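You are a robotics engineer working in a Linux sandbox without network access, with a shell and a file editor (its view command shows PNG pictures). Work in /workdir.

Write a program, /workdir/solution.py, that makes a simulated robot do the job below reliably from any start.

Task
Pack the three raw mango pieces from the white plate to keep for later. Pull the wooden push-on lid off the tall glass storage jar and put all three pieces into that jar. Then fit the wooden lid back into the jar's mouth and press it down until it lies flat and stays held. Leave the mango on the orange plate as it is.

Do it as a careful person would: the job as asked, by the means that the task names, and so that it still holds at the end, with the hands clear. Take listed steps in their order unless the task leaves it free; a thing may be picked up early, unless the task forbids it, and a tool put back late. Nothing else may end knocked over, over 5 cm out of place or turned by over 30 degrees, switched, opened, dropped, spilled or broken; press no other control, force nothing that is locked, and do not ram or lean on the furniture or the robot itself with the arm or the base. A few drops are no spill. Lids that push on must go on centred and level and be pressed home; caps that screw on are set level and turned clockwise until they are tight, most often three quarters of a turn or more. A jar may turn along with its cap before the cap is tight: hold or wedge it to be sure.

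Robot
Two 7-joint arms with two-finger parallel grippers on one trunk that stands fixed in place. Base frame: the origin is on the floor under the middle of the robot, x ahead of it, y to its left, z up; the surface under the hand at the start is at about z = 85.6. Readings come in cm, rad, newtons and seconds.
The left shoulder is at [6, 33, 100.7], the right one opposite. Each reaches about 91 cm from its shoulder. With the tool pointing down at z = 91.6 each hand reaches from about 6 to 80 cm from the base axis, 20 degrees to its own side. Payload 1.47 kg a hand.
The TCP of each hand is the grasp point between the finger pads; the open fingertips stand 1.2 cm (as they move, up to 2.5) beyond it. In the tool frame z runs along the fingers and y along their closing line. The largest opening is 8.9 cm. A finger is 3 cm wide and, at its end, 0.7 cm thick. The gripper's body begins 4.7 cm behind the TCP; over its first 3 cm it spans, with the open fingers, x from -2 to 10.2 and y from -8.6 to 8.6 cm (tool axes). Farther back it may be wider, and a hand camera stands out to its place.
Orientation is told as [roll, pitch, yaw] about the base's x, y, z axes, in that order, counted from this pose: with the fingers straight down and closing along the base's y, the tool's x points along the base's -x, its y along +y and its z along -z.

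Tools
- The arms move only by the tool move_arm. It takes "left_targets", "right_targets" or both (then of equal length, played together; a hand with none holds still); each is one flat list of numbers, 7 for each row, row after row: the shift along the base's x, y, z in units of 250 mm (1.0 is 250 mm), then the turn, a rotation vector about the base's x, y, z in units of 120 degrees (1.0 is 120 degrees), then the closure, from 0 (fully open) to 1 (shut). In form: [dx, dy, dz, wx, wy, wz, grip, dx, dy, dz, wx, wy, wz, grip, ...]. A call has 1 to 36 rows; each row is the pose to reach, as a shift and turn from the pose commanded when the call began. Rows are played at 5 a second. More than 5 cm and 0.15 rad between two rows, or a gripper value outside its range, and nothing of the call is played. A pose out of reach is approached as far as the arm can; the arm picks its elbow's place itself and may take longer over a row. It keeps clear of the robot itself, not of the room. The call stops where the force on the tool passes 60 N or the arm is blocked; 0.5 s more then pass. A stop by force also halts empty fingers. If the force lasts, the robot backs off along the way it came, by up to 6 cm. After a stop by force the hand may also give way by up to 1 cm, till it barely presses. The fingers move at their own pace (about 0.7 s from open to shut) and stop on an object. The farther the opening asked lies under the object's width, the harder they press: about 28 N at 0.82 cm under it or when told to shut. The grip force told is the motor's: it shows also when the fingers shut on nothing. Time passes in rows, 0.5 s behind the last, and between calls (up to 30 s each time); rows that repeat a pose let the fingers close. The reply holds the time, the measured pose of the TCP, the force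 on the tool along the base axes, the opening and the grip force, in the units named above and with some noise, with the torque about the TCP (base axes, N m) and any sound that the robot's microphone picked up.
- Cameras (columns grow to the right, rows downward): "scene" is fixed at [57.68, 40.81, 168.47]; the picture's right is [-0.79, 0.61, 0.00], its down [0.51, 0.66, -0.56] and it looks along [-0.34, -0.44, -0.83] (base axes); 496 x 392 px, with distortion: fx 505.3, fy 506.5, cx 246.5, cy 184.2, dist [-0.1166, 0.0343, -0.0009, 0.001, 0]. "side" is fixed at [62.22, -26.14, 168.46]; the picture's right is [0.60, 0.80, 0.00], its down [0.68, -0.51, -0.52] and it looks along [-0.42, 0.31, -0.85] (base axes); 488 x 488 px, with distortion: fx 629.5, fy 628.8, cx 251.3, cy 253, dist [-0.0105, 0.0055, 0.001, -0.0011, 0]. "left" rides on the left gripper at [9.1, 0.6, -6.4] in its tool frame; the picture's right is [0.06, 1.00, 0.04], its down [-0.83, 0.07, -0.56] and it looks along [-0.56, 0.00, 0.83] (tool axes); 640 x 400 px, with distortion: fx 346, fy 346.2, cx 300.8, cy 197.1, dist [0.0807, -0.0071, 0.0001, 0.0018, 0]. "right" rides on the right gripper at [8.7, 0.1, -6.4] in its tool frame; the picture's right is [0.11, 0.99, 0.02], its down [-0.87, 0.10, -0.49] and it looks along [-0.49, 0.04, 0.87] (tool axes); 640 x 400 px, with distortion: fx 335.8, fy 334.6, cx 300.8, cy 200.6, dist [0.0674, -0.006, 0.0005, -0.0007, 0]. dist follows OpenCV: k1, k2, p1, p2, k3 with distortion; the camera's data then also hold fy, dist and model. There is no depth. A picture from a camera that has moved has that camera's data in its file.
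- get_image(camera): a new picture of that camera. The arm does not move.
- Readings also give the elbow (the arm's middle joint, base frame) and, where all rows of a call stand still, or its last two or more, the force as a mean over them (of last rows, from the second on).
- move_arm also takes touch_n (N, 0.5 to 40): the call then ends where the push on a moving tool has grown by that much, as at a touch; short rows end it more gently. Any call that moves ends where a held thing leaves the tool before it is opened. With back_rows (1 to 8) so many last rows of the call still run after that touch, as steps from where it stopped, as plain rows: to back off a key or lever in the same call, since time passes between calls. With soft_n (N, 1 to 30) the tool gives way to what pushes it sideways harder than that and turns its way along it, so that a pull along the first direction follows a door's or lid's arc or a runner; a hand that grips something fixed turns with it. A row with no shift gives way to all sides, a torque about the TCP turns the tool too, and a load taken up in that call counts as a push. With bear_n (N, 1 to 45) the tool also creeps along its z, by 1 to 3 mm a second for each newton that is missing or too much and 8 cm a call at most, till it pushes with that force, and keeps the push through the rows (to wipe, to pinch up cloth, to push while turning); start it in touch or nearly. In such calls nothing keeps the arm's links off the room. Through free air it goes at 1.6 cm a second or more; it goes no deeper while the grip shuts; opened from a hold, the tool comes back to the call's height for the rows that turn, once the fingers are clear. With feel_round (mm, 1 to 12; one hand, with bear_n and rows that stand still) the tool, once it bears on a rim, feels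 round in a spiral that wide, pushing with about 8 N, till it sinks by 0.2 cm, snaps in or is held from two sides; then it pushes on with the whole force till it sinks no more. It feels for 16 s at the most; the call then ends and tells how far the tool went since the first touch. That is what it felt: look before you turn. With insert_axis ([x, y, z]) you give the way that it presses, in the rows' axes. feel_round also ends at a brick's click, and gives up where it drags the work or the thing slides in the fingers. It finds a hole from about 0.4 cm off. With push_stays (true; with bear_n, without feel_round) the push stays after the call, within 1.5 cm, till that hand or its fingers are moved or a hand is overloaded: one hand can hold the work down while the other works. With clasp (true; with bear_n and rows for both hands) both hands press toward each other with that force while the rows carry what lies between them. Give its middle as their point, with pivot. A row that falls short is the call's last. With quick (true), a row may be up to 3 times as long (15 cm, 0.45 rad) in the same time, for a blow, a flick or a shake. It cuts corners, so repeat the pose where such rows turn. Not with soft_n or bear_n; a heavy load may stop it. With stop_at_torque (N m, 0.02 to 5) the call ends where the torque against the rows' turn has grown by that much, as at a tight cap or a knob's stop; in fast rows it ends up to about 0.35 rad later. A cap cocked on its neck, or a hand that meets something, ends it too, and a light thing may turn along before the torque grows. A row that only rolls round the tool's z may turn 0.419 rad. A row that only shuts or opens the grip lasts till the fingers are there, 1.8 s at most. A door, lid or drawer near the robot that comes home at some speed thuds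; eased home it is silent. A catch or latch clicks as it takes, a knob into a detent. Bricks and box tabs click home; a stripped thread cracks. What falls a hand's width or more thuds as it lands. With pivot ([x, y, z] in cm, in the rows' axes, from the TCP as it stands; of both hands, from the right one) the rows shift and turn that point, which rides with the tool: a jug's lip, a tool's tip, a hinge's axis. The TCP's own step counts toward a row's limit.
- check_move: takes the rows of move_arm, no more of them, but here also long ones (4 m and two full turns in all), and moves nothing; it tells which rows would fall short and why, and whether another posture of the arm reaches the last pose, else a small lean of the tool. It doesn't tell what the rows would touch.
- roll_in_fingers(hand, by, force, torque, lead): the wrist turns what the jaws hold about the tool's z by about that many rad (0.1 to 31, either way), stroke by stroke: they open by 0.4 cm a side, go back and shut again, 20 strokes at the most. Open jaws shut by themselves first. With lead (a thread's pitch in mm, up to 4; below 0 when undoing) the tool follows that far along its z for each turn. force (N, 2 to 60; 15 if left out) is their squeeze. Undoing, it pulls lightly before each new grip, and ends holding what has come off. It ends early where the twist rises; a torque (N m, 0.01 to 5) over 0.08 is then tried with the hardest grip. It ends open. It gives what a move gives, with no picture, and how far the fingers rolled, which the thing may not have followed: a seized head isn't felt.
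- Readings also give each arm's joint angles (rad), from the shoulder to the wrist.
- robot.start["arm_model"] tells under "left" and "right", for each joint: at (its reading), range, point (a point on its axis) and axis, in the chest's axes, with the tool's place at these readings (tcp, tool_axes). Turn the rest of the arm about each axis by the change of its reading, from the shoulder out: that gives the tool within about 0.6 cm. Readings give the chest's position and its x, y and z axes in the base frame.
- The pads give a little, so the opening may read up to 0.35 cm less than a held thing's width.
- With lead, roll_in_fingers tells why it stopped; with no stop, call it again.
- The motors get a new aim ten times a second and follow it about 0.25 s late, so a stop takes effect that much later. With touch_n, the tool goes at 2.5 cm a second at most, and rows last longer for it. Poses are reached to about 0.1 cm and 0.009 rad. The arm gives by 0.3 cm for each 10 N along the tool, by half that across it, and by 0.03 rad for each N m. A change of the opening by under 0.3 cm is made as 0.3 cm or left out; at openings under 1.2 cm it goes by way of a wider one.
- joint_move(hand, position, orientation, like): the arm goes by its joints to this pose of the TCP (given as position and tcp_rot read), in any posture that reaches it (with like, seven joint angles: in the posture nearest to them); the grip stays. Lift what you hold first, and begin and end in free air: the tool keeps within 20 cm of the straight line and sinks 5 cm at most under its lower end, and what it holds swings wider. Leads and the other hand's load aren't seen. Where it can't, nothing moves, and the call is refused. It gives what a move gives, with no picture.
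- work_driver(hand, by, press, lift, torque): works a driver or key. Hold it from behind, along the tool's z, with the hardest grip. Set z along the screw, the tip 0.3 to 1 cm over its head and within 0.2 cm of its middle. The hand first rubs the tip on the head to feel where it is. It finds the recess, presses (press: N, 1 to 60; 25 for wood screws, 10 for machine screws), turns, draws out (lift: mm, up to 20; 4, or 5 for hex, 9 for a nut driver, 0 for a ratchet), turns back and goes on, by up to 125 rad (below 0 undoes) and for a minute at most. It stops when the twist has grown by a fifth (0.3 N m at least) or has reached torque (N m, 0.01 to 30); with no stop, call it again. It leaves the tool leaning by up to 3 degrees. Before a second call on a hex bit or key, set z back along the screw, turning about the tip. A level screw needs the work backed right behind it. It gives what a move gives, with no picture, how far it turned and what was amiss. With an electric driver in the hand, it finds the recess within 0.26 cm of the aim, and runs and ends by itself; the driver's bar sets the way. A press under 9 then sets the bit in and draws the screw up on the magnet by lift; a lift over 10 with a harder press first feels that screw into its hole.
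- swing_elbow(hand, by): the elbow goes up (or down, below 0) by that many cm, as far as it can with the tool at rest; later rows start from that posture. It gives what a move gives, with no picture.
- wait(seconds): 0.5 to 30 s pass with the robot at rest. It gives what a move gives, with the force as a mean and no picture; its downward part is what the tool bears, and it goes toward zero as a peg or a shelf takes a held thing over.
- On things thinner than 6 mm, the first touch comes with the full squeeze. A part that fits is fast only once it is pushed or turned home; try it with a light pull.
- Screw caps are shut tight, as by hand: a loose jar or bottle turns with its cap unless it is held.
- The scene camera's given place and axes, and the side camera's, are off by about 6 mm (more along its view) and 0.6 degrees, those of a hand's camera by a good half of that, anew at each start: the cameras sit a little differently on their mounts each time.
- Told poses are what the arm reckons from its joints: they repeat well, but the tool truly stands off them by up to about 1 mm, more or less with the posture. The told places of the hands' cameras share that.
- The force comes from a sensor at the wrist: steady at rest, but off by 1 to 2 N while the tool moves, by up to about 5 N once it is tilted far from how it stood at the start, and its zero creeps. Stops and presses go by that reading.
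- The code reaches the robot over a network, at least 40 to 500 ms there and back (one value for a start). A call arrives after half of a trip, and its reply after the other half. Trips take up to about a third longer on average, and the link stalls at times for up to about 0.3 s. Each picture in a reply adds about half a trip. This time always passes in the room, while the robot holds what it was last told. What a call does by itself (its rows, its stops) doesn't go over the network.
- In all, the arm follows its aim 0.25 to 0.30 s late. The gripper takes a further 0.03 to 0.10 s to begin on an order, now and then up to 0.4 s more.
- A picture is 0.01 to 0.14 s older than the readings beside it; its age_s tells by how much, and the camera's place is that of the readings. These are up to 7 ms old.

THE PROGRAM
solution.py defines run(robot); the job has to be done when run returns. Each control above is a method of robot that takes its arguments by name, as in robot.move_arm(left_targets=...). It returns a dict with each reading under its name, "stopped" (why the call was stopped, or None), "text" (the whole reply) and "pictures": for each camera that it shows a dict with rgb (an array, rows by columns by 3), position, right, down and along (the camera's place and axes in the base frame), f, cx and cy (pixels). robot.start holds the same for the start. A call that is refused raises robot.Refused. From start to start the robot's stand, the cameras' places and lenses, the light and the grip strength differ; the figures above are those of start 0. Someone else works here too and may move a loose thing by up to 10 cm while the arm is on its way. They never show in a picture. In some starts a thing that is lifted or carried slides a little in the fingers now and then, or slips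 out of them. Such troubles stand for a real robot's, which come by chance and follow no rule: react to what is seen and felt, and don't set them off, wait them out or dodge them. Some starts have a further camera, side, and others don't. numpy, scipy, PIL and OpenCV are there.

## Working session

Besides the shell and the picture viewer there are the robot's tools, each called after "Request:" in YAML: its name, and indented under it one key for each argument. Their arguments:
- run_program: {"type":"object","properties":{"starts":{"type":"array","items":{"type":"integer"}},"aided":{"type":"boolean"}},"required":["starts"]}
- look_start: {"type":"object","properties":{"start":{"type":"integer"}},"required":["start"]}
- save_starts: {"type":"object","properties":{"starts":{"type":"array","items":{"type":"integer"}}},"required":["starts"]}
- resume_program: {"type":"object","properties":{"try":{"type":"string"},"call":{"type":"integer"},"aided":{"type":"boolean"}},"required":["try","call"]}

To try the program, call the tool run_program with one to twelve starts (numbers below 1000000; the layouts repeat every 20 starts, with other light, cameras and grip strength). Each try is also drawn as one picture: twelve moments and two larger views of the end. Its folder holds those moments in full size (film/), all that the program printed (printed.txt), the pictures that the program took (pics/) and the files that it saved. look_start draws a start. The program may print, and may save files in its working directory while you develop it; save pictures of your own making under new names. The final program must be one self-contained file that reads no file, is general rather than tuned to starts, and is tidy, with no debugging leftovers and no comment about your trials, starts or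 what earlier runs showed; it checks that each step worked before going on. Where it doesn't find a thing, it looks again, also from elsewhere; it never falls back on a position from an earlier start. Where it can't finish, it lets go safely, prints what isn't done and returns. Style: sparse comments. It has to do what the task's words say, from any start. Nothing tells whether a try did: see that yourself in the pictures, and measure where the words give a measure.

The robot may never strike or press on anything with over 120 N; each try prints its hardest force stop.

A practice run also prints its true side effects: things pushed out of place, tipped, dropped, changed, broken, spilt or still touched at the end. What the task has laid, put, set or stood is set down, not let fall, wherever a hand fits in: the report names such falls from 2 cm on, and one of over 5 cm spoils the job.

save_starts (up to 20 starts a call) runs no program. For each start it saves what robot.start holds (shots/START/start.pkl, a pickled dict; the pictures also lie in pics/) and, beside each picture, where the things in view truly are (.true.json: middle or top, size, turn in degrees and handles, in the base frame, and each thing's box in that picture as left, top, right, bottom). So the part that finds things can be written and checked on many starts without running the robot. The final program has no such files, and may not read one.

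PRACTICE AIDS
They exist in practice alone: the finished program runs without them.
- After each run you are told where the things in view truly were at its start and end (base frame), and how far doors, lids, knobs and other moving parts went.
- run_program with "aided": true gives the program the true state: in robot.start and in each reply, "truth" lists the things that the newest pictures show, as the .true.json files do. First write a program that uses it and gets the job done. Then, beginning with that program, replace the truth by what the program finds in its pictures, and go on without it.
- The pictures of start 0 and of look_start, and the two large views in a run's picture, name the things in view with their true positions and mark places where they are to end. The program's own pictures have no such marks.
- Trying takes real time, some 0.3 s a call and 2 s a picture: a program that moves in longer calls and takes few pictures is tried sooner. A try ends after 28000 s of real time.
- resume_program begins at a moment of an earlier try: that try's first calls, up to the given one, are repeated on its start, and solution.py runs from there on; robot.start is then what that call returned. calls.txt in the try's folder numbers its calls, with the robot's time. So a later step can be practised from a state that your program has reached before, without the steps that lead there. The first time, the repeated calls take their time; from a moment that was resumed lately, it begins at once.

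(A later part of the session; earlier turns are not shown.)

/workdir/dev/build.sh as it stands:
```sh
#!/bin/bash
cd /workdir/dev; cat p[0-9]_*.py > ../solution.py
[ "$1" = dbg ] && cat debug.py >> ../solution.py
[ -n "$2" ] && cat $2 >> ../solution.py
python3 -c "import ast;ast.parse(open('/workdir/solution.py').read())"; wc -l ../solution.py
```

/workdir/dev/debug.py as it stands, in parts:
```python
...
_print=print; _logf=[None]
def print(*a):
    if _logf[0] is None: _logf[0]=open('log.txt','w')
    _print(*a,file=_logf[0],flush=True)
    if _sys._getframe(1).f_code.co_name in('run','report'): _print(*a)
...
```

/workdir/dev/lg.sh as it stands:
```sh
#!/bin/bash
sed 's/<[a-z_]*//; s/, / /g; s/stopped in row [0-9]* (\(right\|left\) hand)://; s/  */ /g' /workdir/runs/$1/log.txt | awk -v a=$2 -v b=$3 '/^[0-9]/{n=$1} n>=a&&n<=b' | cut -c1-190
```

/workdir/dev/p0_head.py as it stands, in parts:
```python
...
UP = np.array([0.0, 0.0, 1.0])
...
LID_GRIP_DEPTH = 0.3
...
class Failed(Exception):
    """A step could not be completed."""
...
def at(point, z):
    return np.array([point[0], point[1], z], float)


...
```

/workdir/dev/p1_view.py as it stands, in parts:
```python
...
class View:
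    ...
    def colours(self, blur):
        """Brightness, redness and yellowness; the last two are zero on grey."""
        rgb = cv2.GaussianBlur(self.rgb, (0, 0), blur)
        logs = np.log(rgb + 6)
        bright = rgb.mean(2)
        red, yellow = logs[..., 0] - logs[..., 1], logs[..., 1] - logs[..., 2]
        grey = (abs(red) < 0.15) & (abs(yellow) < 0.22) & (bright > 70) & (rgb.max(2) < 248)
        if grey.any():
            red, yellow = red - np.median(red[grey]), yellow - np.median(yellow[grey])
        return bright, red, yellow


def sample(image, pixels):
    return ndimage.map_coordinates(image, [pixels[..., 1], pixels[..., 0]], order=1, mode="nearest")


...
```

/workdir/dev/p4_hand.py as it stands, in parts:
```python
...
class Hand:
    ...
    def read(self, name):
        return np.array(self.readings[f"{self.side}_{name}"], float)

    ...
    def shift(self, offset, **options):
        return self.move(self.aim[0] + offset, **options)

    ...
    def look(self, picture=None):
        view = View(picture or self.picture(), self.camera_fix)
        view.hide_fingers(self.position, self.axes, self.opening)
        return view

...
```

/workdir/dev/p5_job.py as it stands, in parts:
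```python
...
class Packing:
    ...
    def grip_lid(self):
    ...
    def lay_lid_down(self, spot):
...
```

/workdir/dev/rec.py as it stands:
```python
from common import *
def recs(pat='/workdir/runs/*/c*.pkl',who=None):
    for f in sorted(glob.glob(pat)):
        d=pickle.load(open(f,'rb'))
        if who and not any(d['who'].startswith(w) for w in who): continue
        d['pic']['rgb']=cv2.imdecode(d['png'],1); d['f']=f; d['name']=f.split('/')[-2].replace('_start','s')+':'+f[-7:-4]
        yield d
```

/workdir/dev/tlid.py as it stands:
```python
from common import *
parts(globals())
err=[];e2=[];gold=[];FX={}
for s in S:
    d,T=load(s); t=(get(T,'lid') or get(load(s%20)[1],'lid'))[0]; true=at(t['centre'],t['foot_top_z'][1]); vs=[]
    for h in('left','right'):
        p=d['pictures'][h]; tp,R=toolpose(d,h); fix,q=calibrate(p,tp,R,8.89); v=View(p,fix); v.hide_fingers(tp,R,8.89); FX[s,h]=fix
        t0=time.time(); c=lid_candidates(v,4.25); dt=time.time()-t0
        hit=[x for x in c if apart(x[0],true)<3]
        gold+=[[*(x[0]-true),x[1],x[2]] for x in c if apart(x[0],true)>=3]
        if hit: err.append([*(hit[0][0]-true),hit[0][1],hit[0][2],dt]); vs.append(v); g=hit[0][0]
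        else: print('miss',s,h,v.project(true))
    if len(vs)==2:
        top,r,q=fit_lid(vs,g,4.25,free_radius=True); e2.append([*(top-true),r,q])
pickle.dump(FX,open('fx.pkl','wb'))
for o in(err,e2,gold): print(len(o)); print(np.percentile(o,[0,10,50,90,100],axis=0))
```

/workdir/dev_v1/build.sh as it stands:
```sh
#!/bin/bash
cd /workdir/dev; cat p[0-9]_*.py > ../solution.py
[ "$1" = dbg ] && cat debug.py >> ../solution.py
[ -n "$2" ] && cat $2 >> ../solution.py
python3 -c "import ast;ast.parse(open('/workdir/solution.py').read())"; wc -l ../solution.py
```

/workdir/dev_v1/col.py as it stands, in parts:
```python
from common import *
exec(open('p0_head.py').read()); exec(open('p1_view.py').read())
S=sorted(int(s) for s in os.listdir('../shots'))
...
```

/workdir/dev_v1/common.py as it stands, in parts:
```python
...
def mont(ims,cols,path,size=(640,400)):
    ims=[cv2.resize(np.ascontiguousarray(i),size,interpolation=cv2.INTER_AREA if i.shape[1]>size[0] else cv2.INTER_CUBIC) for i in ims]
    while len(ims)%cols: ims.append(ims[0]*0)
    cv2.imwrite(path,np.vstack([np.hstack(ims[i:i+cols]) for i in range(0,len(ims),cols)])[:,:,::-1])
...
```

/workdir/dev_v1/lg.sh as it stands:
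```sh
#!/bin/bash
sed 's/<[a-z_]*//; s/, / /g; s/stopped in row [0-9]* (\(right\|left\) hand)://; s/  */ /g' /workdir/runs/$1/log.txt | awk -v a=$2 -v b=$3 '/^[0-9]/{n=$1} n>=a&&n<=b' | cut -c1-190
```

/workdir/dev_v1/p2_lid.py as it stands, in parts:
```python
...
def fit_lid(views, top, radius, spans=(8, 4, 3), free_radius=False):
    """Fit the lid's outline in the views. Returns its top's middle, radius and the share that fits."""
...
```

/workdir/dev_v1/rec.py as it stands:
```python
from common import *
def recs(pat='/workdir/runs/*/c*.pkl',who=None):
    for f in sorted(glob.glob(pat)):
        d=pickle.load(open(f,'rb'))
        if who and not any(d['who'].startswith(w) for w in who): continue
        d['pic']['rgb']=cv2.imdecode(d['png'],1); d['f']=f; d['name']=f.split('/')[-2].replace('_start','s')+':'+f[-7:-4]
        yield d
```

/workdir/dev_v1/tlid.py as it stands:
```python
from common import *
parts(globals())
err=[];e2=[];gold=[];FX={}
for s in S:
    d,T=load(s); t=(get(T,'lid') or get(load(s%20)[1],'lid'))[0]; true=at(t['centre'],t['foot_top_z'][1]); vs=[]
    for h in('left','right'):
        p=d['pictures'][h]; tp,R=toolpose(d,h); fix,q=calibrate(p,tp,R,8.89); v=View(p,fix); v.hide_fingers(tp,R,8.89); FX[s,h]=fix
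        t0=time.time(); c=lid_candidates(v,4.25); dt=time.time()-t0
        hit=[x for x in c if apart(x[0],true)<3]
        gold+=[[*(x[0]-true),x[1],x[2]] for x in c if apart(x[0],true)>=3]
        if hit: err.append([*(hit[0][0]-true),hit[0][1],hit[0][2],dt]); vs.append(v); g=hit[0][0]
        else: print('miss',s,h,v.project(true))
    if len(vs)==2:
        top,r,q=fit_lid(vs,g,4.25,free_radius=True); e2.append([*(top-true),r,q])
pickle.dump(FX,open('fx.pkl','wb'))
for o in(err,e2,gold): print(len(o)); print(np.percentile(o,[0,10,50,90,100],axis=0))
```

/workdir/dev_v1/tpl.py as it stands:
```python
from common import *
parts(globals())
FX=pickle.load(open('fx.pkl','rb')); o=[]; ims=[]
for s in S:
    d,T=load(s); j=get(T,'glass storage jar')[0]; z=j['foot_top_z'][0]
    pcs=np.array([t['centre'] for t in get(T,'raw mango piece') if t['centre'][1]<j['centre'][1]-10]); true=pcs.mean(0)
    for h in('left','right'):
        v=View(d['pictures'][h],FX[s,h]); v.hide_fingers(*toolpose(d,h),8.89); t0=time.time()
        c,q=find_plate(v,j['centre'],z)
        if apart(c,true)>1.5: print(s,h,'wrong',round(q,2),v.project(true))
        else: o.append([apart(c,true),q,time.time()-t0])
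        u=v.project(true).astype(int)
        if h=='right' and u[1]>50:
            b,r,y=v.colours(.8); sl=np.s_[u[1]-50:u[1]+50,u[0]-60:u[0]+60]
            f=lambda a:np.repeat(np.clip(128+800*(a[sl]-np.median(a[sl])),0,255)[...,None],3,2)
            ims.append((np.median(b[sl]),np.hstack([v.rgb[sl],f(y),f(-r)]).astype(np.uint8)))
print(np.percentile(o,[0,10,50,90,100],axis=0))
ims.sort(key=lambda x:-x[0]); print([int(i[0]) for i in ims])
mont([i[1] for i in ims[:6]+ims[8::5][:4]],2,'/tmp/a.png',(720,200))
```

View /tmp/a.png

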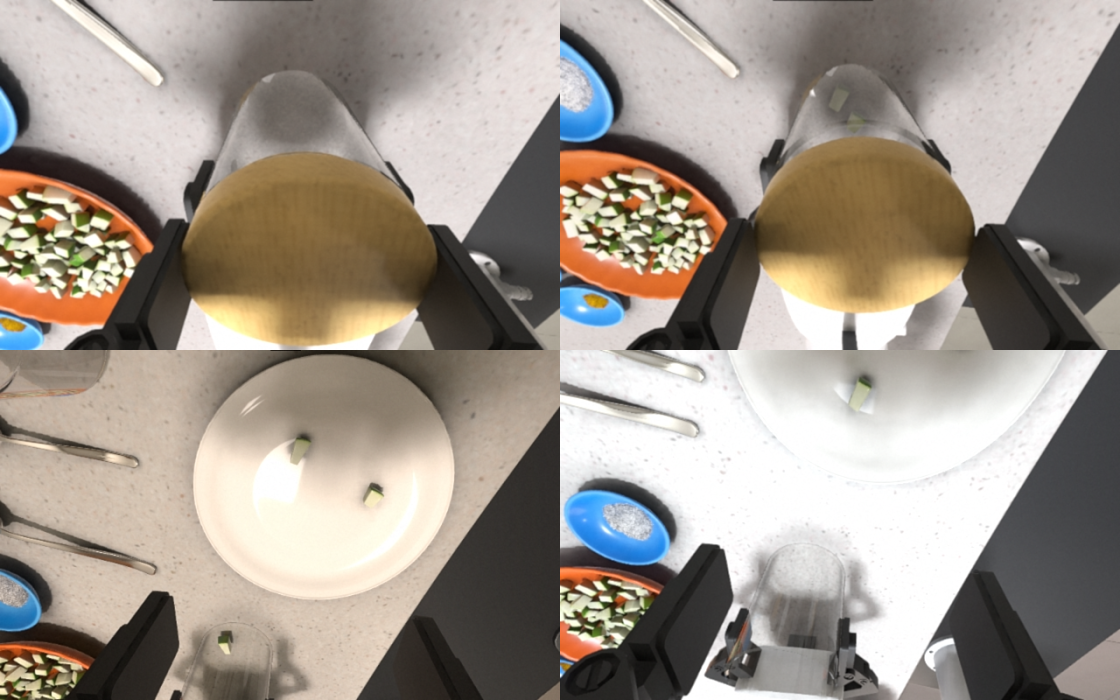

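```bash
cd /workdir/dev && python3 - <<'E'
s=open('p1_view.py').read()
a=s.index('        grey = (abs(red)'); b=s.index('def sample')
s=s[:a]+'''        grey = (abs(red) < 0.16) & (abs(yellow) < 0.24)
        # The colour cast varies with brightness and fades where the picture is overexposed.
        steps = [70, 110, 150, 180, 205, 220, 232, 240, 246, 251, 256]
        bands = [grey & (bright >= low) & (bright < high) for low, high in zip(steps, steps[1:])]
        casts = [[np.median(c[band]) for c in (bright, red, yellow)] for band in bands if band.sum() > 1200]
        levels, red_cast, yellow_cast = np.array([cast for cast in casts if cast[0] < 255] + [[255, 0, 0]]).T
        return bright, red - np.interp(bright, levels, red_cast), yellow - np.interp(bright, levels, yellow_cast)


'''+s[b:]
open('p1_view.py','w').write(s)
E
python3 t2.py; python3 tlid.py | tail -8; python3 tpl.py | tail -8; for r in 007_start12 007_start14 005_start15; do ./lg.sh $r 0 200 | grep "carry_lid\|lay_lid\|TRUE lid\|open_jar\|close_jar" | tail -22 | head -17| cut -c1-100; echo; done | grep -v "\->"
```

```text
(0, 0) 7 [0.06 0.14 0.22 0.25] [ 0.   2.   7.6 10. ] [0.99 1.11 1.13 1.13] [1.45 1.9  2.11 2.18] [0.06 0.06 0.07 0.07]
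(0, 1) 21 [0.01 0.1  0.15 0.22] [ 0.  2.  6. 16.] [0.9  1.16 1.21 1.25] [1.32 1.61 2.05 2.08] [0.06 0.06 0.07 0.07]
(0, 2) 74 [0.   0.17 0.27 0.34] [ 0.   4.  14.7 33. ] [0.83 1.07 1.22 1.78] [1.27 1.79 2.04 2.57] [0.05 0.06 0.07 0.07]
(0, 3) 38 [0.01 0.11 0.21 0.28] [ 0.  3. 11. 69.] [0.85 1.1  1.24 1.35] [1.16 1.72 2.1  2.26] [0.05 0.06 0.07 0.07]
(0, 4) 1 [0.27 0.27 0.27 0.27] [4. 4. 4. 4.] [1.32 1.32 1.32 1.32] [1.75 1.75 1.75 1.75] [0.06 0.06 0.06 0.06]
(1, 0) 1 [0.09 0.09 0.09 0.09] [4. 4. 4. 4.] [1.04 1.04 1.04 1.04] [1.97 1.97 1.97 1.97] [0.06 0.06 0.06 0.06]
(1, 1) 33 [0.02 0.08 0.14 0.2 ] [ 0.  3.  6. 16.] [0.89 1.1  1.21 1.25] [1.38 1.86 1.98 2.03] [0.06 0.07 0.07 0.07]
(1, 2) 143 [0.01 0.11 0.2  0.3 ] [ 0.  7. 17. 31.] [0.9  1.14 1.26 1.55] [1.35 1.81 2.05 2.22] [0.06 0.06 0.07 0.08]
(1, 3) 75 [0.04 0.2  0.36 0.47] [ 0.  7. 20. 84.] [0.78 1.13 1.25 1.36] [1.22 1.76 1.99 2.15] [0.06 0.06 0.07 0.08]
(1, 4) 50 [0.07 0.24 0.85 1.16] [ 1.  16.5 82.3 89. ] [0.88 1.13 1.28 1.43] [1.15 1.63 2.01 2.29] [0.06 0.06 0.07 0.08]
5 0
 [ 0.3   0.11  0.22  4.26  1.  ]
 [ 0.97  0.17  0.35  4.26  1.  ]]
93
[[-18.51 -67.5  -97.57   0.65   0.27]
 [ 17.46 -32.94 -19.63   0.74   0.33]
 [ 22.66 -29.32  -5.81   0.99   0.46]
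 [ 53.89  66.78  -4.71   1.     0.67]
 [ 77.17 100.31  -3.07   1.     0.75]]
1015 left wrong 0.61 [145.08 298.91]
[[0.16 0.52 0.09]
 [0.33 0.82 0.09]
 [0.58 0.95 0.1 ]
 [0.85 0.97 0.11]
 [1.22 0.98 0.11]]
[254, 252, 250, 250, 248, 247, 247, 246, 246, 243, 242, 241, 240, 239, 239, 238, 237, 237, 237, 235, 235, 235, 234, 233, 230, 230, 226, 226, 226, 223, 223, 223, 221, 214, 202, 201, 191]
29 56.7 lay_lid_down R [48.7 -3.32 87.44] [ 0 0 103] F [0.0 0.0 0.4] w 8.88 0.0 
30 57.7 lay_lid_down R [48.7 -3.36 93.7] [ 0 0 103] F [0.2 0.0 -0.3] w 8.88 0.2 
 TRUE lid [48.7 -3.4 86.3] top 87.5 yaw -91.0 tilt 0
 TRUE lid [48.7 -3.4 86.3] top 87.5 yaw -91.0 tilt 0
 TRUE lid [48.7 -3.4 86.3] top 87.5 yaw -91.0 tilt 0
 TRUE lid [48.7 -3.4 86.3] top 87.5 yaw -91.0 tilt 0
 TRUE lid [48.7 -3.4 86.3] top 87.5 yaw -91.0 tilt 0
 TRUE lid [48.7 -3.4 86.3] top 87.5 yaw -91.0 tilt 0
 TRUE lid [48.7 -3.4 86.3] top 87.5 yaw -91.0 tilt 0
 TRUE lid [48.7 -3.4 86.3] top 87.5 yaw -91.0 tilt 0
 TRUE lid [48.7 -3.4 86.3] top 87.5 yaw -91.0 tilt 0
 TRUE lid [48.7 -3.4 86.3] top 87.5 yaw -91.0 tilt 0
 TRUE lid [48.7 -3.4 86.3] top 87.5 yaw -91.0 tilt 0
115 176.2 carry_lid_over R [48.69 -3.19 90.86] [ 0 0 103] F [0.0 0.3 -0.4] w 8.4 27.7 
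116 177.4 carry_lid_over R [48.66 -3.18 101.11] [ 0 0 103] F [0.3 0.4 -0.6] w 8.4 28.1 
117 179.6 carry_lid_over R [39.98 8.97 101.12] [ 0 0 103] F [-0.4 0.2 -0.4] w 8.4 27.3 

 TRUE lid [39.3 -1.8 97.3] top 98.6 yaw -76.0 tilt 0
 TRUE lid [39.3 -1.8 97.3] top 98.6 yaw -76.0 tilt 0
 TRUE lid [39.3 -1.8 97.3] top 98.6 yaw -76.0 tilt 0
 TRUE lid [39.3 -1.8 97.3] top 98.6 yaw -76.0 tilt 0
25 49.8 carry_lid_over R [39.29 -1.72 101.75] [ 0 0 99] F [0.0 0.2 -1.3] w 8.43 27.4 
26 53.0 carry_lid_over R [45.0 -40.75 101.52] [ 0 0 99] F [0.1 0.3 -1.1] w 8.36 25.6 
27 55.0 lay_lid_down R [45.03 -40.91 92.12] [ 0 0 99] F [-0.1 0.1 -1.2] w 8.36 25.2 
28 58.9 lay_lid_down R [45.04 -40.92 87.87] [ 0 0 99] F [0.3 0.1 -0.3] w 8.36 25.5 TOUCH
29 60.2 lay_lid_down R [45.05 -40.92 87.87] [ 0 0 99] F [0.1 0.1 -0.5] w 8.87 0.1 
30 61.2 lay_lid_down R [45.01 -40.87 94.17] [ 0 0 99] F [0.1 0.0 -0.5] w 8.87 0.0 
 TRUE lid [45.1 -41.0 86.8] top 88.1 yaw -70.0 tilt 0
 TRUE lid [45.1 -41.0 86.8] top 88.1 yaw -70.0 tilt 0
114 173.3 carry_lid_over R [45.05 -40.96 91.38] [ 0 0 99] F [-0.3 0.2 -1.0] w 8.31 27.5 
115 174.6 carry_lid_over R [45.05 -40.97 101.58] [ 0 0 99] F [-0.3 0.2 -1.1] w 8.31 27.7 
116 177.8 carry_lid_over R [39.33 -1.78 101.56] [ 0 0 99] F [0.0 0.3 -1.2] w 8.31 27.4 

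33 65.4 open_jar R [60.6 -34.2 89.25] [ 0 0 115] F [0.3 0.4 0.0] w 8.88 0.0 
34 66.5 open_jar R [60.55 -34.21 95.39] [ 0 0 115] F [0.1 0.2 -0.3] w 8.88 0.0 
 TRUE lid [60.6 -34.3 87.9] top 89.2 yaw -77.0 tilt 0
 TRUE lid [60.6 -34.3 87.9] top 89.2 yaw -77.0 tilt 0
 TRUE lid [60.6 -34.3 87.9] top 89.2 yaw -77.0 tilt 0
 TRUE lid [60.6 -34.3 87.9] top 89.2 yaw -77.0 tilt 0
 TRUE lid [60.6 -34.3 87.9] top 89.2 yaw -77.0 tilt 0
 TRUE lid [60.6 -34.3 87.9] top 89.2 yaw -77.0 tilt 0
 TRUE lid [60.6 -34.3 87.9] top 89.2 yaw -77.0 tilt 0
100 166.7 close_jar R [60.64 -34.25 102.88] [ 0 0 115] F [-0.1 0.4 -0.1] w 8.32 27.7 
101 169.1 close_jar R [59.13 -0.35 102.78] [ 0 0 115] F [0.0 0.5 -0.1] w 8.32 27.7 
102 169.9 close_jar R [59.23 -0.4 101.17] [ 0 0 115] F [0.3 0.3 0.4] w 8.32 27.7 
 TRUE lid [59.2 -0.4 99.2] top 100.5 yaw -76.0 tilt 0
104 172.7 close_jar R [59.19 -0.41 100.29] [ 0 0 115] F [-0.5 -0.9 0.1] w 8.32 27.7 TOUCH heard: sna
105 174.0 close_jar R [59.2 -0.41 100.3] [ 0 0 115] F [0.3 0.7 0.4] w 8.88 0.1 
106 175.7 close_jar R [59.21 -0.36 104.23] [ 0 0 115] F [0.1 0.5 0.4] w 8.88 0.1 
107 pic right close_jar
```

```bash
cd /workdir/runs && for r in 00[567]*; do echo $r $(grep -B3 -- "-> \(held_lid_offset\|lid_in_hand\)" $r/log.txt | grep -o " w [0-9. ]*\|-> \(held_lid_offset\|lid_in_hand\).*" | sed 's/-> [a-z_]*//' | tr -s ' '); done; cd ../dev; python3 tlid.py | head -12
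```

```text
005_start11 ([0.02 0.02 0.14] 0.90) w 8.36 20.4 ([-0.02 -0.04 0.08] 0.83)
005_start15 ([-0.01 -0.05 0.09] 0.78) w 8.32 27.7 ([-0.03 0. -0.57] 0.96)
006_start1 ([-0.06 0.13 0.07] 0.96) w 8.4 27.2 ([ 0.02 -0.05 0.1 ] 0.78)
006_start13 ([-0.01 -0.01 0.21] 0.69) w 8.42 21.0 ([-0.04 0.05 0.08] 0.67)
006_start16 ([-0.02 -0.02 0.11] 0.86) w 8.33 28.2 ([ 0.28 -0.54 0.39] 0.23)
006_start2 ([-0.05 0.13 0.06] 0.88) w 8.31 23.1 ([-0.04 0.07 -0.5 ] 0.82)
006_start3 ([ 0.03 -0.01 0.09] 0.98) w 8.44 27.8 ([-0.01 -0.03 0.06] 0.89)
006_start4 ([-0.05 0.07 0.1 ] 0.91) w 8.44 22.5 ([-0.06 -0.03 -0.01] 0.79)
006_start5 ([-0. -0.02 0.19] 0.71) w 8.4 21.1 ([-0.05 0.09 0.1 ] 0.67)
006_start6 ([-0.05 0.09 0.17] 0.89) w 8.32 27.3 ([-0.07 -0.02 0.07] 0.86)
006_start7 ([ 0. -0.05 0.22] 0.94) w 8.48 28.3 ([-0.02 0.11 -0.02] 0.86)
006_start8 ([-0.03 -0.02 0.16] 0.97) w 8.38 26.6 ([-0.04 -0.02 0.2 ] 1.00)
007_start10
007_start12 w 8.47 27.9 [0. 0.03 0.24] [ 0.06 -0.11 0.25] w 8.4 27.4 [ 0.04 -0.15 0.27]
007_start14 w 8.43 27.9 [ 0.01 -0.06 0.3 ] [ 0.04 0.06 -0.86] w 8.31 27.9 [ 0.04 -0. -0.85]
007_start16 w 8.36 27.8 [ 0.04 -0.09 0.19] [-0.04 0.02 0.32] w 8.36 27.7 [ 0.01 -0.02 0.24]
007_start17 w 8.49 27.1 [-0.01 -0.04 0.28] [-0.01 0.13 -1.22] w 8.33 25.9 [-0.04 0.11 -1.21]
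007_start18 w 8.36 27.4 [-0.04 0.03 0.19] [-0. -0.04 0.25] w 8.36 27.6 [-0.02 0.02 0.22]
007_start19 w 8.47 28.0 [0.05 0.03 0.29] [ 0.07 -0.1 0.21] w 8.47 27.9 [ 0.06 -0.12 0.19]
007_start2 w 8.37 23.4 [-0.03 -0.08 0.2 ] [-0.09 -0.04 -0.05] w 8.31 23.3 [-0.01 -0.09 -0.05]
007_start9 w 8.35 22.8 [-0. -0.06 0.23] [-0.01 0.02 0.14] w 8.35 22.5 [ 0.02 -0. 0.18]
miss 15 right [476.32 399.3 ]
miss 55 right [501.14 353.08]
miss 75 right [483.92 339.38]
miss 1015 left [297.8 370.8]
miss 2001 right [521.43 285.94]
miss 10015 right [498.52 314.46]
74
[[-1.25 -0.71 -1.17  0.67  0.47  0.09]
 [-0.   -0.19 -0.45  0.9   0.67  0.1 ]
 [ 0.23 -0.   -0.21  1.    0.93  0.17]
 [ 0.49  0.27  0.19  1.    1.08  0.42]
 [ 1.46  0.48  1.13  1.    1.18  0.53]]
```

```bash
cd /workdir/dev && grep -A2 "184 pic" ../runs/006_start16/log.txt; cat > x_slide.py <<'E'
def _exp(self):
    global LID_GRIP_DEPTH
    h=self.right; a0=self.approach; spot=at(self.lid,self.counter_z)
    def m():
        top,_,sh=fit_lid([h.look()],h.position+LID_GRIP_DEPTH*UP,self.radius,(30,20,10,4,3)); o=(top-h.position)@h.axes
        return f'w{h.opening:.2f} x{o[0]:.2f} z{-o[2]:.2f} s{sh:.1f} |'
    for dy,depth,step in ((0,.3,4.5),(0,.3,1.5),(0,.8,4.5),(0,.8,1.5),(3,.3,4.5),(6,.3,4.5),(10,.3,4.5),(14,.3,4.5),(18,.3,4.5),(22,.3,4.5)):
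        self.approach=a0+dy; LID_GRIP_DEPTH=depth
        self.grip_lid(); o=[m()]
        h.shift(3.5*UP,step=.4); o.append(m())
        h.shift(6*UP,step=step); o.append(m())
        h.shift(np.array([0,20.,0]),step=step); h.shift(np.array([0,-20.,0]),step=step); o.append(m())
        self.robot.wait(seconds=6); o.append(m())
        _print(dy,depth,step,*o)
        self.lay_lid_down(spot)
    self.approach=a0
    raise Failed('test')
Packing.fill_jar=_exp
E
./build.sh dbg x_slide.py
```

```text
184 pic right held_lid_offset<close_jar
      TRUE lid [53.2, 8.6, 98.2] top 99.5 yaw -98.0 tilt 0
    -> held_lid_offset ([ 0.28 -0.54  0.39] 0.23)
1159 ../solution.py
```

Request:
run_program:
  starts: [14,17]
  aided: true

```text
start 14: the program ran to its end; ended at 307 s after 208 calls; force stops 0; side effects: none; picture: runs/009_start14/film.png
truly, at the start (base frame, cm): glass storage jar middle [39.3, -1.8, 91.3], turned -76.0 degrees; raw mango piece middle [35.8, -20.6, 86.9], turned -97.0 degrees; raw mango piece middle [38.0, -28.0, 86.7], turned -97.0 degrees; raw mango piece middle [31.1, -26.2, 86.8], turned -97.0 degrees; lid middle [39.3, -1.8, 97.3], turned -76.0 degrees; side plate middle [35.3, -24.6, 86.6], turned -97.0 degrees; pickle jar lid middle [55.5, -30.7, 95.1], turned -63.0 degrees; pickle jar middle [55.5, -30.7, 90.5], turned -63.0 degrees; raw mango piece middle [55.0, 8.3, 87.4], turned 86.0 degrees; raw mango piece middle [54.2, 9.3, 86.7], turned 105.0 degrees; raw mango piece middle [54.1, 7.4, 86.6], turned -79.0 degrees
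truly, at the end (base frame, cm): glass storage jar middle [39.3, -1.8, 91.3], turned -76.0 degrees; raw mango piece middle [35.8, -20.6, 86.9], turned -96.0 degrees; raw mango piece middle [37.9, -28.0, 86.7], turned -96.0 degrees; raw mango piece middle [31.2, -26.2, 86.8], turned -96.0 degrees; pickle jar lid middle [55.5, -30.7, 95.1], turned -63.0 degrees; lid middle [46.4, -22.0, 88.2], turned -82.0 degrees; mixing spoon middle [58.4, -17.8, 86.5], turned -4.0 degrees; pickle jar middle [55.5, -30.7, 90.5], turned -63.0 degrees; teaspoon middle [56.3, -22.8, 86.3], turned -10.0 degrees; salt dish middle [59.0, -7.6, 86.4], turned -51.0 degrees; raw mango piece middle [55.0, 8.3, 87.4], turned 86.0 degrees; raw mango piece middle [54.2, 9.3, 86.7], turned 105.0 degrees; raw mango piece middle [54.1, 7.4, 86.6], turned -79.0 degrees; raw mango piece middle [56.0, 6.1, 87.4], turned 102.0 degrees; raw mango piece middle [54.7, 11.4, 86.5], turned 56.0 degrees; raw mango piece middle [55.2, 7.7, 86.5], turned -76.0 degrees
0 0.3 4.5 w8.43 x-0.02 z0.25 s1.0 | w8.40 x0.16 z-1.08 s0.9 | w8.40 x0.07 z-1.15 s1.0 | w8.40 x0.05 z-1.20 s1.0 | w8.40 x0.04 z-1.22 s1.0 |
0 0.3 1.5 w8.40 x-0.03 z0.29 s1.0 | w8.40 x-0.02 z0.25 s0.9 | w8.40 x-0.06 z0.24 s1.0 | w8.40 x-0.06 z0.27 s1.0 | w8.40 x-0.10 z0.27 s1.0 |
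0 0.8 4.5 w8.36 x0.00 z0.86 s0.8 | w8.36 x-0.08 z0.86 s0.8 | w8.36 x-0.04 z0.87 s0.8 | w8.31 x-0.08 z0.42 s1.0 | w8.31 x-0.07 z0.42 s1.0 |
0 0.8 1.5 w8.31 x-0.01 z0.78 s0.8 | w8.31 x-0.06 z0.74 s0.8 | w8.31 x-0.09 z0.71 s0.8 | w8.31 x-0.06 z0.72 s0.8 | w8.31 x-0.12 z0.72 s0.8 |
3 0.3 4.5 w8.40 x0.02 z0.27 s0.9 | w8.40 x-0.00 z0.24 s0.9 | w8.40 x-0.05 z0.20 s0.9 | w0.00 x0.00 z0.30 s0.0 | w0.00 x0.00 z0.30 s0.0 |
Stopped: the lid could not be located.
Not done: packing the mango (0 of 3 pieces put in); pressing the lid home.

start 17: the program ran to its end; ended at 375 s after 226 calls; force stops 0; side effects: none; picture: runs/009_start17/film.png
truly, at the start (base frame, cm): glass storage jar middle [36.9, 5.5, 91.9], turned -78.0 degrees; raw mango piece middle [35.6, -12.2, 87.5], turned -70.0 degrees; raw mango piece middle [40.8, -17.9, 87.4], turned -70.0 degrees; raw mango piece middle [33.9, -19.3, 87.4], turned -70.0 degrees; lid middle [36.9, 5.5, 97.9], turned -78.0 degrees; pickle jar lid middle [57.1, -19.6, 95.7], turned -48.0 degrees; side plate middle [37.0, -16.0, 87.2], turned -70.0 degrees; pickle jar middle [57.1, -19.6, 91.1], turned -48.0 degrees; raw mango piece middle [51.2, 19.2, 88.0], turned 94.0 degrees; raw mango piece middle [52.5, 17.2, 88.0], turned 111.0 degrees; raw mango piece middle [50.4, 18.1, 87.2], turned -71.0 degrees; raw mango piece middle [50.2, 20.1, 87.3], turned 114.0 degrees; raw mango piece middle [53.3, 15.3, 87.8], turned -151.0 degrees; raw mango piece middle [52.0, 15.7, 87.2], turned -121.0 degrees; raw mango piece middle [52.3, 20.9, 87.8], turned -16.0 degrees; raw mango piece middle [51.5, 18.6, 87.1], turned -67.0 degrees
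truly, at the end (base frame, cm): glass storage jar middle [36.9, 5.5, 91.9], turned -78.0 degrees; raw mango piece middle [35.6, -12.2, 87.5], turned -70.0 degrees; raw mango piece middle [40.8, -17.9, 87.4], turned -70.0 degrees; raw mango piece middle [33.9, -19.3, 87.4], turned -70.0 degrees; lid middle [32.1, -34.4, 87.5], turned -76.0 degrees; side plate middle [37.0, -16.0, 87.2], turned -70.0 degrees; raw mango piece middle [51.2, 19.2, 88.0], turned 94.0 degrees; raw mango piece middle [50.4, 18.1, 87.2], turned -71.0 degrees; raw mango piece middle [50.2, 20.1, 87.3], turned 114.0 degrees; raw mango piece middle [52.5, 17.2, 88.0], turned 111.0 degrees; raw mango piece middle [50.4, 22.2, 87.1], turned 64.0 degrees; raw mango piece middle [52.0, 15.7, 87.2], turned -121.0 degrees; raw mango piece middle [51.5, 18.6, 87.1], turned -67.0 degrees; kitchen scale tare button middle [49.2, -46.9, 88.1], slid to -0.0 (shut 0.0, open 0.2); raw mango piece middle [51.5, 20.0, 87.1], turned 179.0 degrees; raw mango piece middle [52.3, 20.9, 87.8], turned -16.0 degrees
truly, parts that move: kitchen scale tare button slides from 0 (shut) to 2 (open) mm: -0 at the start, -0 to -0 on the way, -0 at the end
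0 0.3 4.5 w8.44 x0.01 z0.28 s0.9 | w8.44 x-0.11 z0.20 s0.9 | w8.44 x-0.11 z0.22 s0.9 | w8.44 x-0.15 z0.24 s0.9 | w8.44 x-0.16 z0.22 s0.9 |
0 0.3 1.5 w8.44 x-0.05 z0.28 s0.9 | w8.44 x-0.16 z0.19 s0.9 | w8.44 x-0.15 z0.20 s1.0 | w8.44 x-0.16 z0.19 s0.9 | w8.44 x-0.18 z0.18 s0.9 |
0 0.8 4.5 w8.44 x-0.00 z0.68 s0.6 | w8.44 x-0.11 z0.67 s0.8 | w8.44 x-0.11 z0.66 s0.8 | w8.44 x-0.13 z0.67 s0.9 | w8.44 x-0.12 z0.67 s0.9 |
0 0.8 1.5 w8.44 x0.06 z0.68 s0.9 | w8.44 x-0.02 z0.65 s0.8 | w8.44 x-0.01 z0.66 s0.9 | w8.44 x-0.02 z0.65 s0.8 | w8.44 x-0.06 z0.65 s0.8 |
3 0.3 4.5 w8.49 x0.05 z0.25 s0.9 | w8.49 x-0.02 z0.21 s0.9 | w8.49 x-0.02 z0.21 s1.0 | w8.49 x-0.01 z0.23 s1.0 | w8.49 x-0.02 z0.28 s1.0 |
6 0.3 4.5 w8.49 x-0.01 z0.26 s0.9 | w8.49 x-0.11 z0.18 s0.9 | w8.44 x-0.12 z0.17 s0.9 | w8.44 x-0.12 z0.21 s0.9 | w8.44 x-0.11 z0.21 s0.9 |
10 0.3 4.5 w8.35 x-0.04 z0.30 s0.9 | w8.33 x-0.13 z-0.14 s0.9 | w8.33 x-0.13 z-0.12 s1.0 | w8.33 x-0.15 z-0.14 s1.0 | w8.33 x-0.15 z-0.14 s1.0 |
14 0.3 4.5 w8.44 x-0.05 z0.22 s1.0 | w8.44 x-0.15 z0.16 s0.9 | w8.33 x-0.15 z0.03 s0.9 | w8.33 x-0.18 z0.03 s1.0 | w8.33 x-0.18 z0.03 s0.9 |
18 0.3 4.5 w8.44 x0.01 z0.27 s1.0 | w8.44 x-0.01 z0.26 s0.9 | w8.44 x-0.06 z0.26 s0.9 | w8.33 x-0.07 z-0.20 s1.0 | w8.33 x-0.07 z-0.20 s1.0 |
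22 0.3 4.5 w8.44 x0.06 z0.27 s0.9 | w8.44 x-0.02 z0.25 s0.9 | w8.44 x-0.05 z0.26 s0.9 | w8.44 x-0.07 z0.29 s0.9 | w8.44 x-0.13 z0.31 s0.9 |
Stopped: test.
Not done: packing the mango (0 of 3 pieces put in); pressing the lid home.
```

```bash
cd /workdir/dev && n=$(grep -m1 "left the tool" ../runs/009_start14/log.txt | cut -d' ' -f1); ./lg.sh 009_start14 $((n-3)) $((n+26)) | cut -c1-130; python3 - $n <<'E'
from rec import *
import sys
n=int(sys.argv[1])
R=[d for d in recs('/workdir/runs/009_start14/c*.pkl') if int(d['name'][-3:])>n]
print([(d['name'][-3:],d['who'][:18]) for d in R[:8]])
mont([d['pic']['rgb'] for d in R[2:6]],2,'/tmp/a.png',(560,350))
E
```

```text
117 pic right m
 TRUE lid [45.3 -41.0 90.3] top 91.6 yaw -70.0 tilt 0
118 194.2 _exp R [45.23 -40.87 97.37] [ 0 0 102] F [0.0 0.0 -1.2] w 8.4 27.8 e 130.38 
119 pic right m
 TRUE lid [45.3 -40.9 96.3] top 97.6 yaw -70.0 tilt 0
120 196.4 _exp R [45.29 -20.82 97.31] [ 0 0 102] F [-0.1 -0.4 -0.3] w 0.0 17.0 e 130.41 the held thing left the tool
121 197.2 _exp R [45.3 -20.84 97.32] [ 0 0 102] F [-0.1 0.1 -0.2] w 0.0 22.5 e 130.41 
122 199.6 _exp R [45.31 -40.86 97.39] [ 0 0 102] F [-0.3 0.5 -0.5] w 0.0 22.7 e 130.39 
123 pic right m
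124 206.3 wait {'seconds': 6} [39.25 -1.42 93.14] [12.59 26.1 128.91] [1.232 0.182 -0.86 2.646 2.119 1.491 -2.749] 
125 pic right m
126 208.3 lay_lid_down R [45.32 -40.94 92.11] [ 0 0 102] F [-0.1 0.0 -0.4] w 0.0 23.2 e 130.5 
127 212.1 lay_lid_down R [45.36 -40.9 87.99] [ 0 0 102] F [-0.2 0.1 0.5] w 0.0 22.7 e 130.4 TOUCH
128 213.7 lay_lid_down R [45.33 -40.9 87.99] [ 0 0 102] F [-0.1 0.2 -0.6] w 8.87 0.1 e 130.4 
129 214.7 lay_lid_down R [45.34 -40.91 94.26] [ 0 0 102] F [-0.1 0.0 -0.4] w 8.87 0.1 e 130.51 
 -> lay_lid_down False
130 215.9 search_lid R [45.32 -40.92 103.53] [ 0 0 102] F [0.1 0.0 -0.7] w 8.87 0.1 e 130.4 
131 217.2 view_of R [47.86 -29.61 109.89] [ 0 0 105] F [0.2 0.3 -0.5] w 8.87 0.1 e 130.39 
132 pic right view_of
133 220.0 view_of R [51.75 -43.97 109.91] [ 0 0 105] F [0.1 -0.1 -0.2] w 8.87 0.1 e 130.11 
134 pic right view_of
135 222.9 hover_over_lid R [55.73 -22.46 102.61] [ 0 0 105] F [0.0 0.3 -0.3] w 8.87 0.0 e 129.29 
136 225.0 hover_over_lid R [55.76 -22.26 93.39] [ 0 0 105] F [-0.2 0.1 -0.5] w 8.87 0.0 e 128.8 
137 pic right hover_over_lid
 TRUE lid [46.4 -22.0 88.2] top 91.4 yaw -82.0 tilt 25
 -> track_lid None
138 226.6 search_lid R [55.75 -22.34 103.5] [ 0 0 105] F [0.0 0.1 -0.9] w 8.87 0.0 e 129.31 
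139 227.8 view_of R [58.28 -31.14 109.95] [ 0 0 105] F [0.0 0.1 -0.6] w 8.87 0.1 e 128.69 
140 pic right view_of
141 229.4 hover_over_lid R [46.61 -22.02 102.52] [ 0 0 105] F [-0.3 -0.2 -0.9] w 8.87 0.1 e 130.42 
142 230.4 hover_over_lid R [46.64 -21.95 94.33] [ 0 0 105] F [0.2 0.3 -0.4] w 8.87 0.1 e 130.41 
143 pic right hover_over_lid
 TRUE lid [46.4 -22.0 88.2] top 91.4 yaw -82.0 tilt 25
 -> track_lid None
144 232.0 search_lid R [46.66 -21.97 103.57] [ 0 0 105] F [-0.2 0.1 -0.5] w 8.87 0.1 e 130.4 
145 233.2 view_of R [49.27 -30.78 109.88] [ 0 0 105] F [-0.1 0.4 -0.7] w 8.87 0.1 e 130.4 
146 pic right view_of
[('123', 'm<_exp'), ('125', 'm<_exp'), ('132', 'view_of<search_lid'), ('134', 'view_of<search_lid'), ('137', 'hover_over_lid<gri'), ('140', 'view_of<search_lid'), ('143', 'hover_over_lid<gri'), ('146', 'view_of<search_lid')]
```

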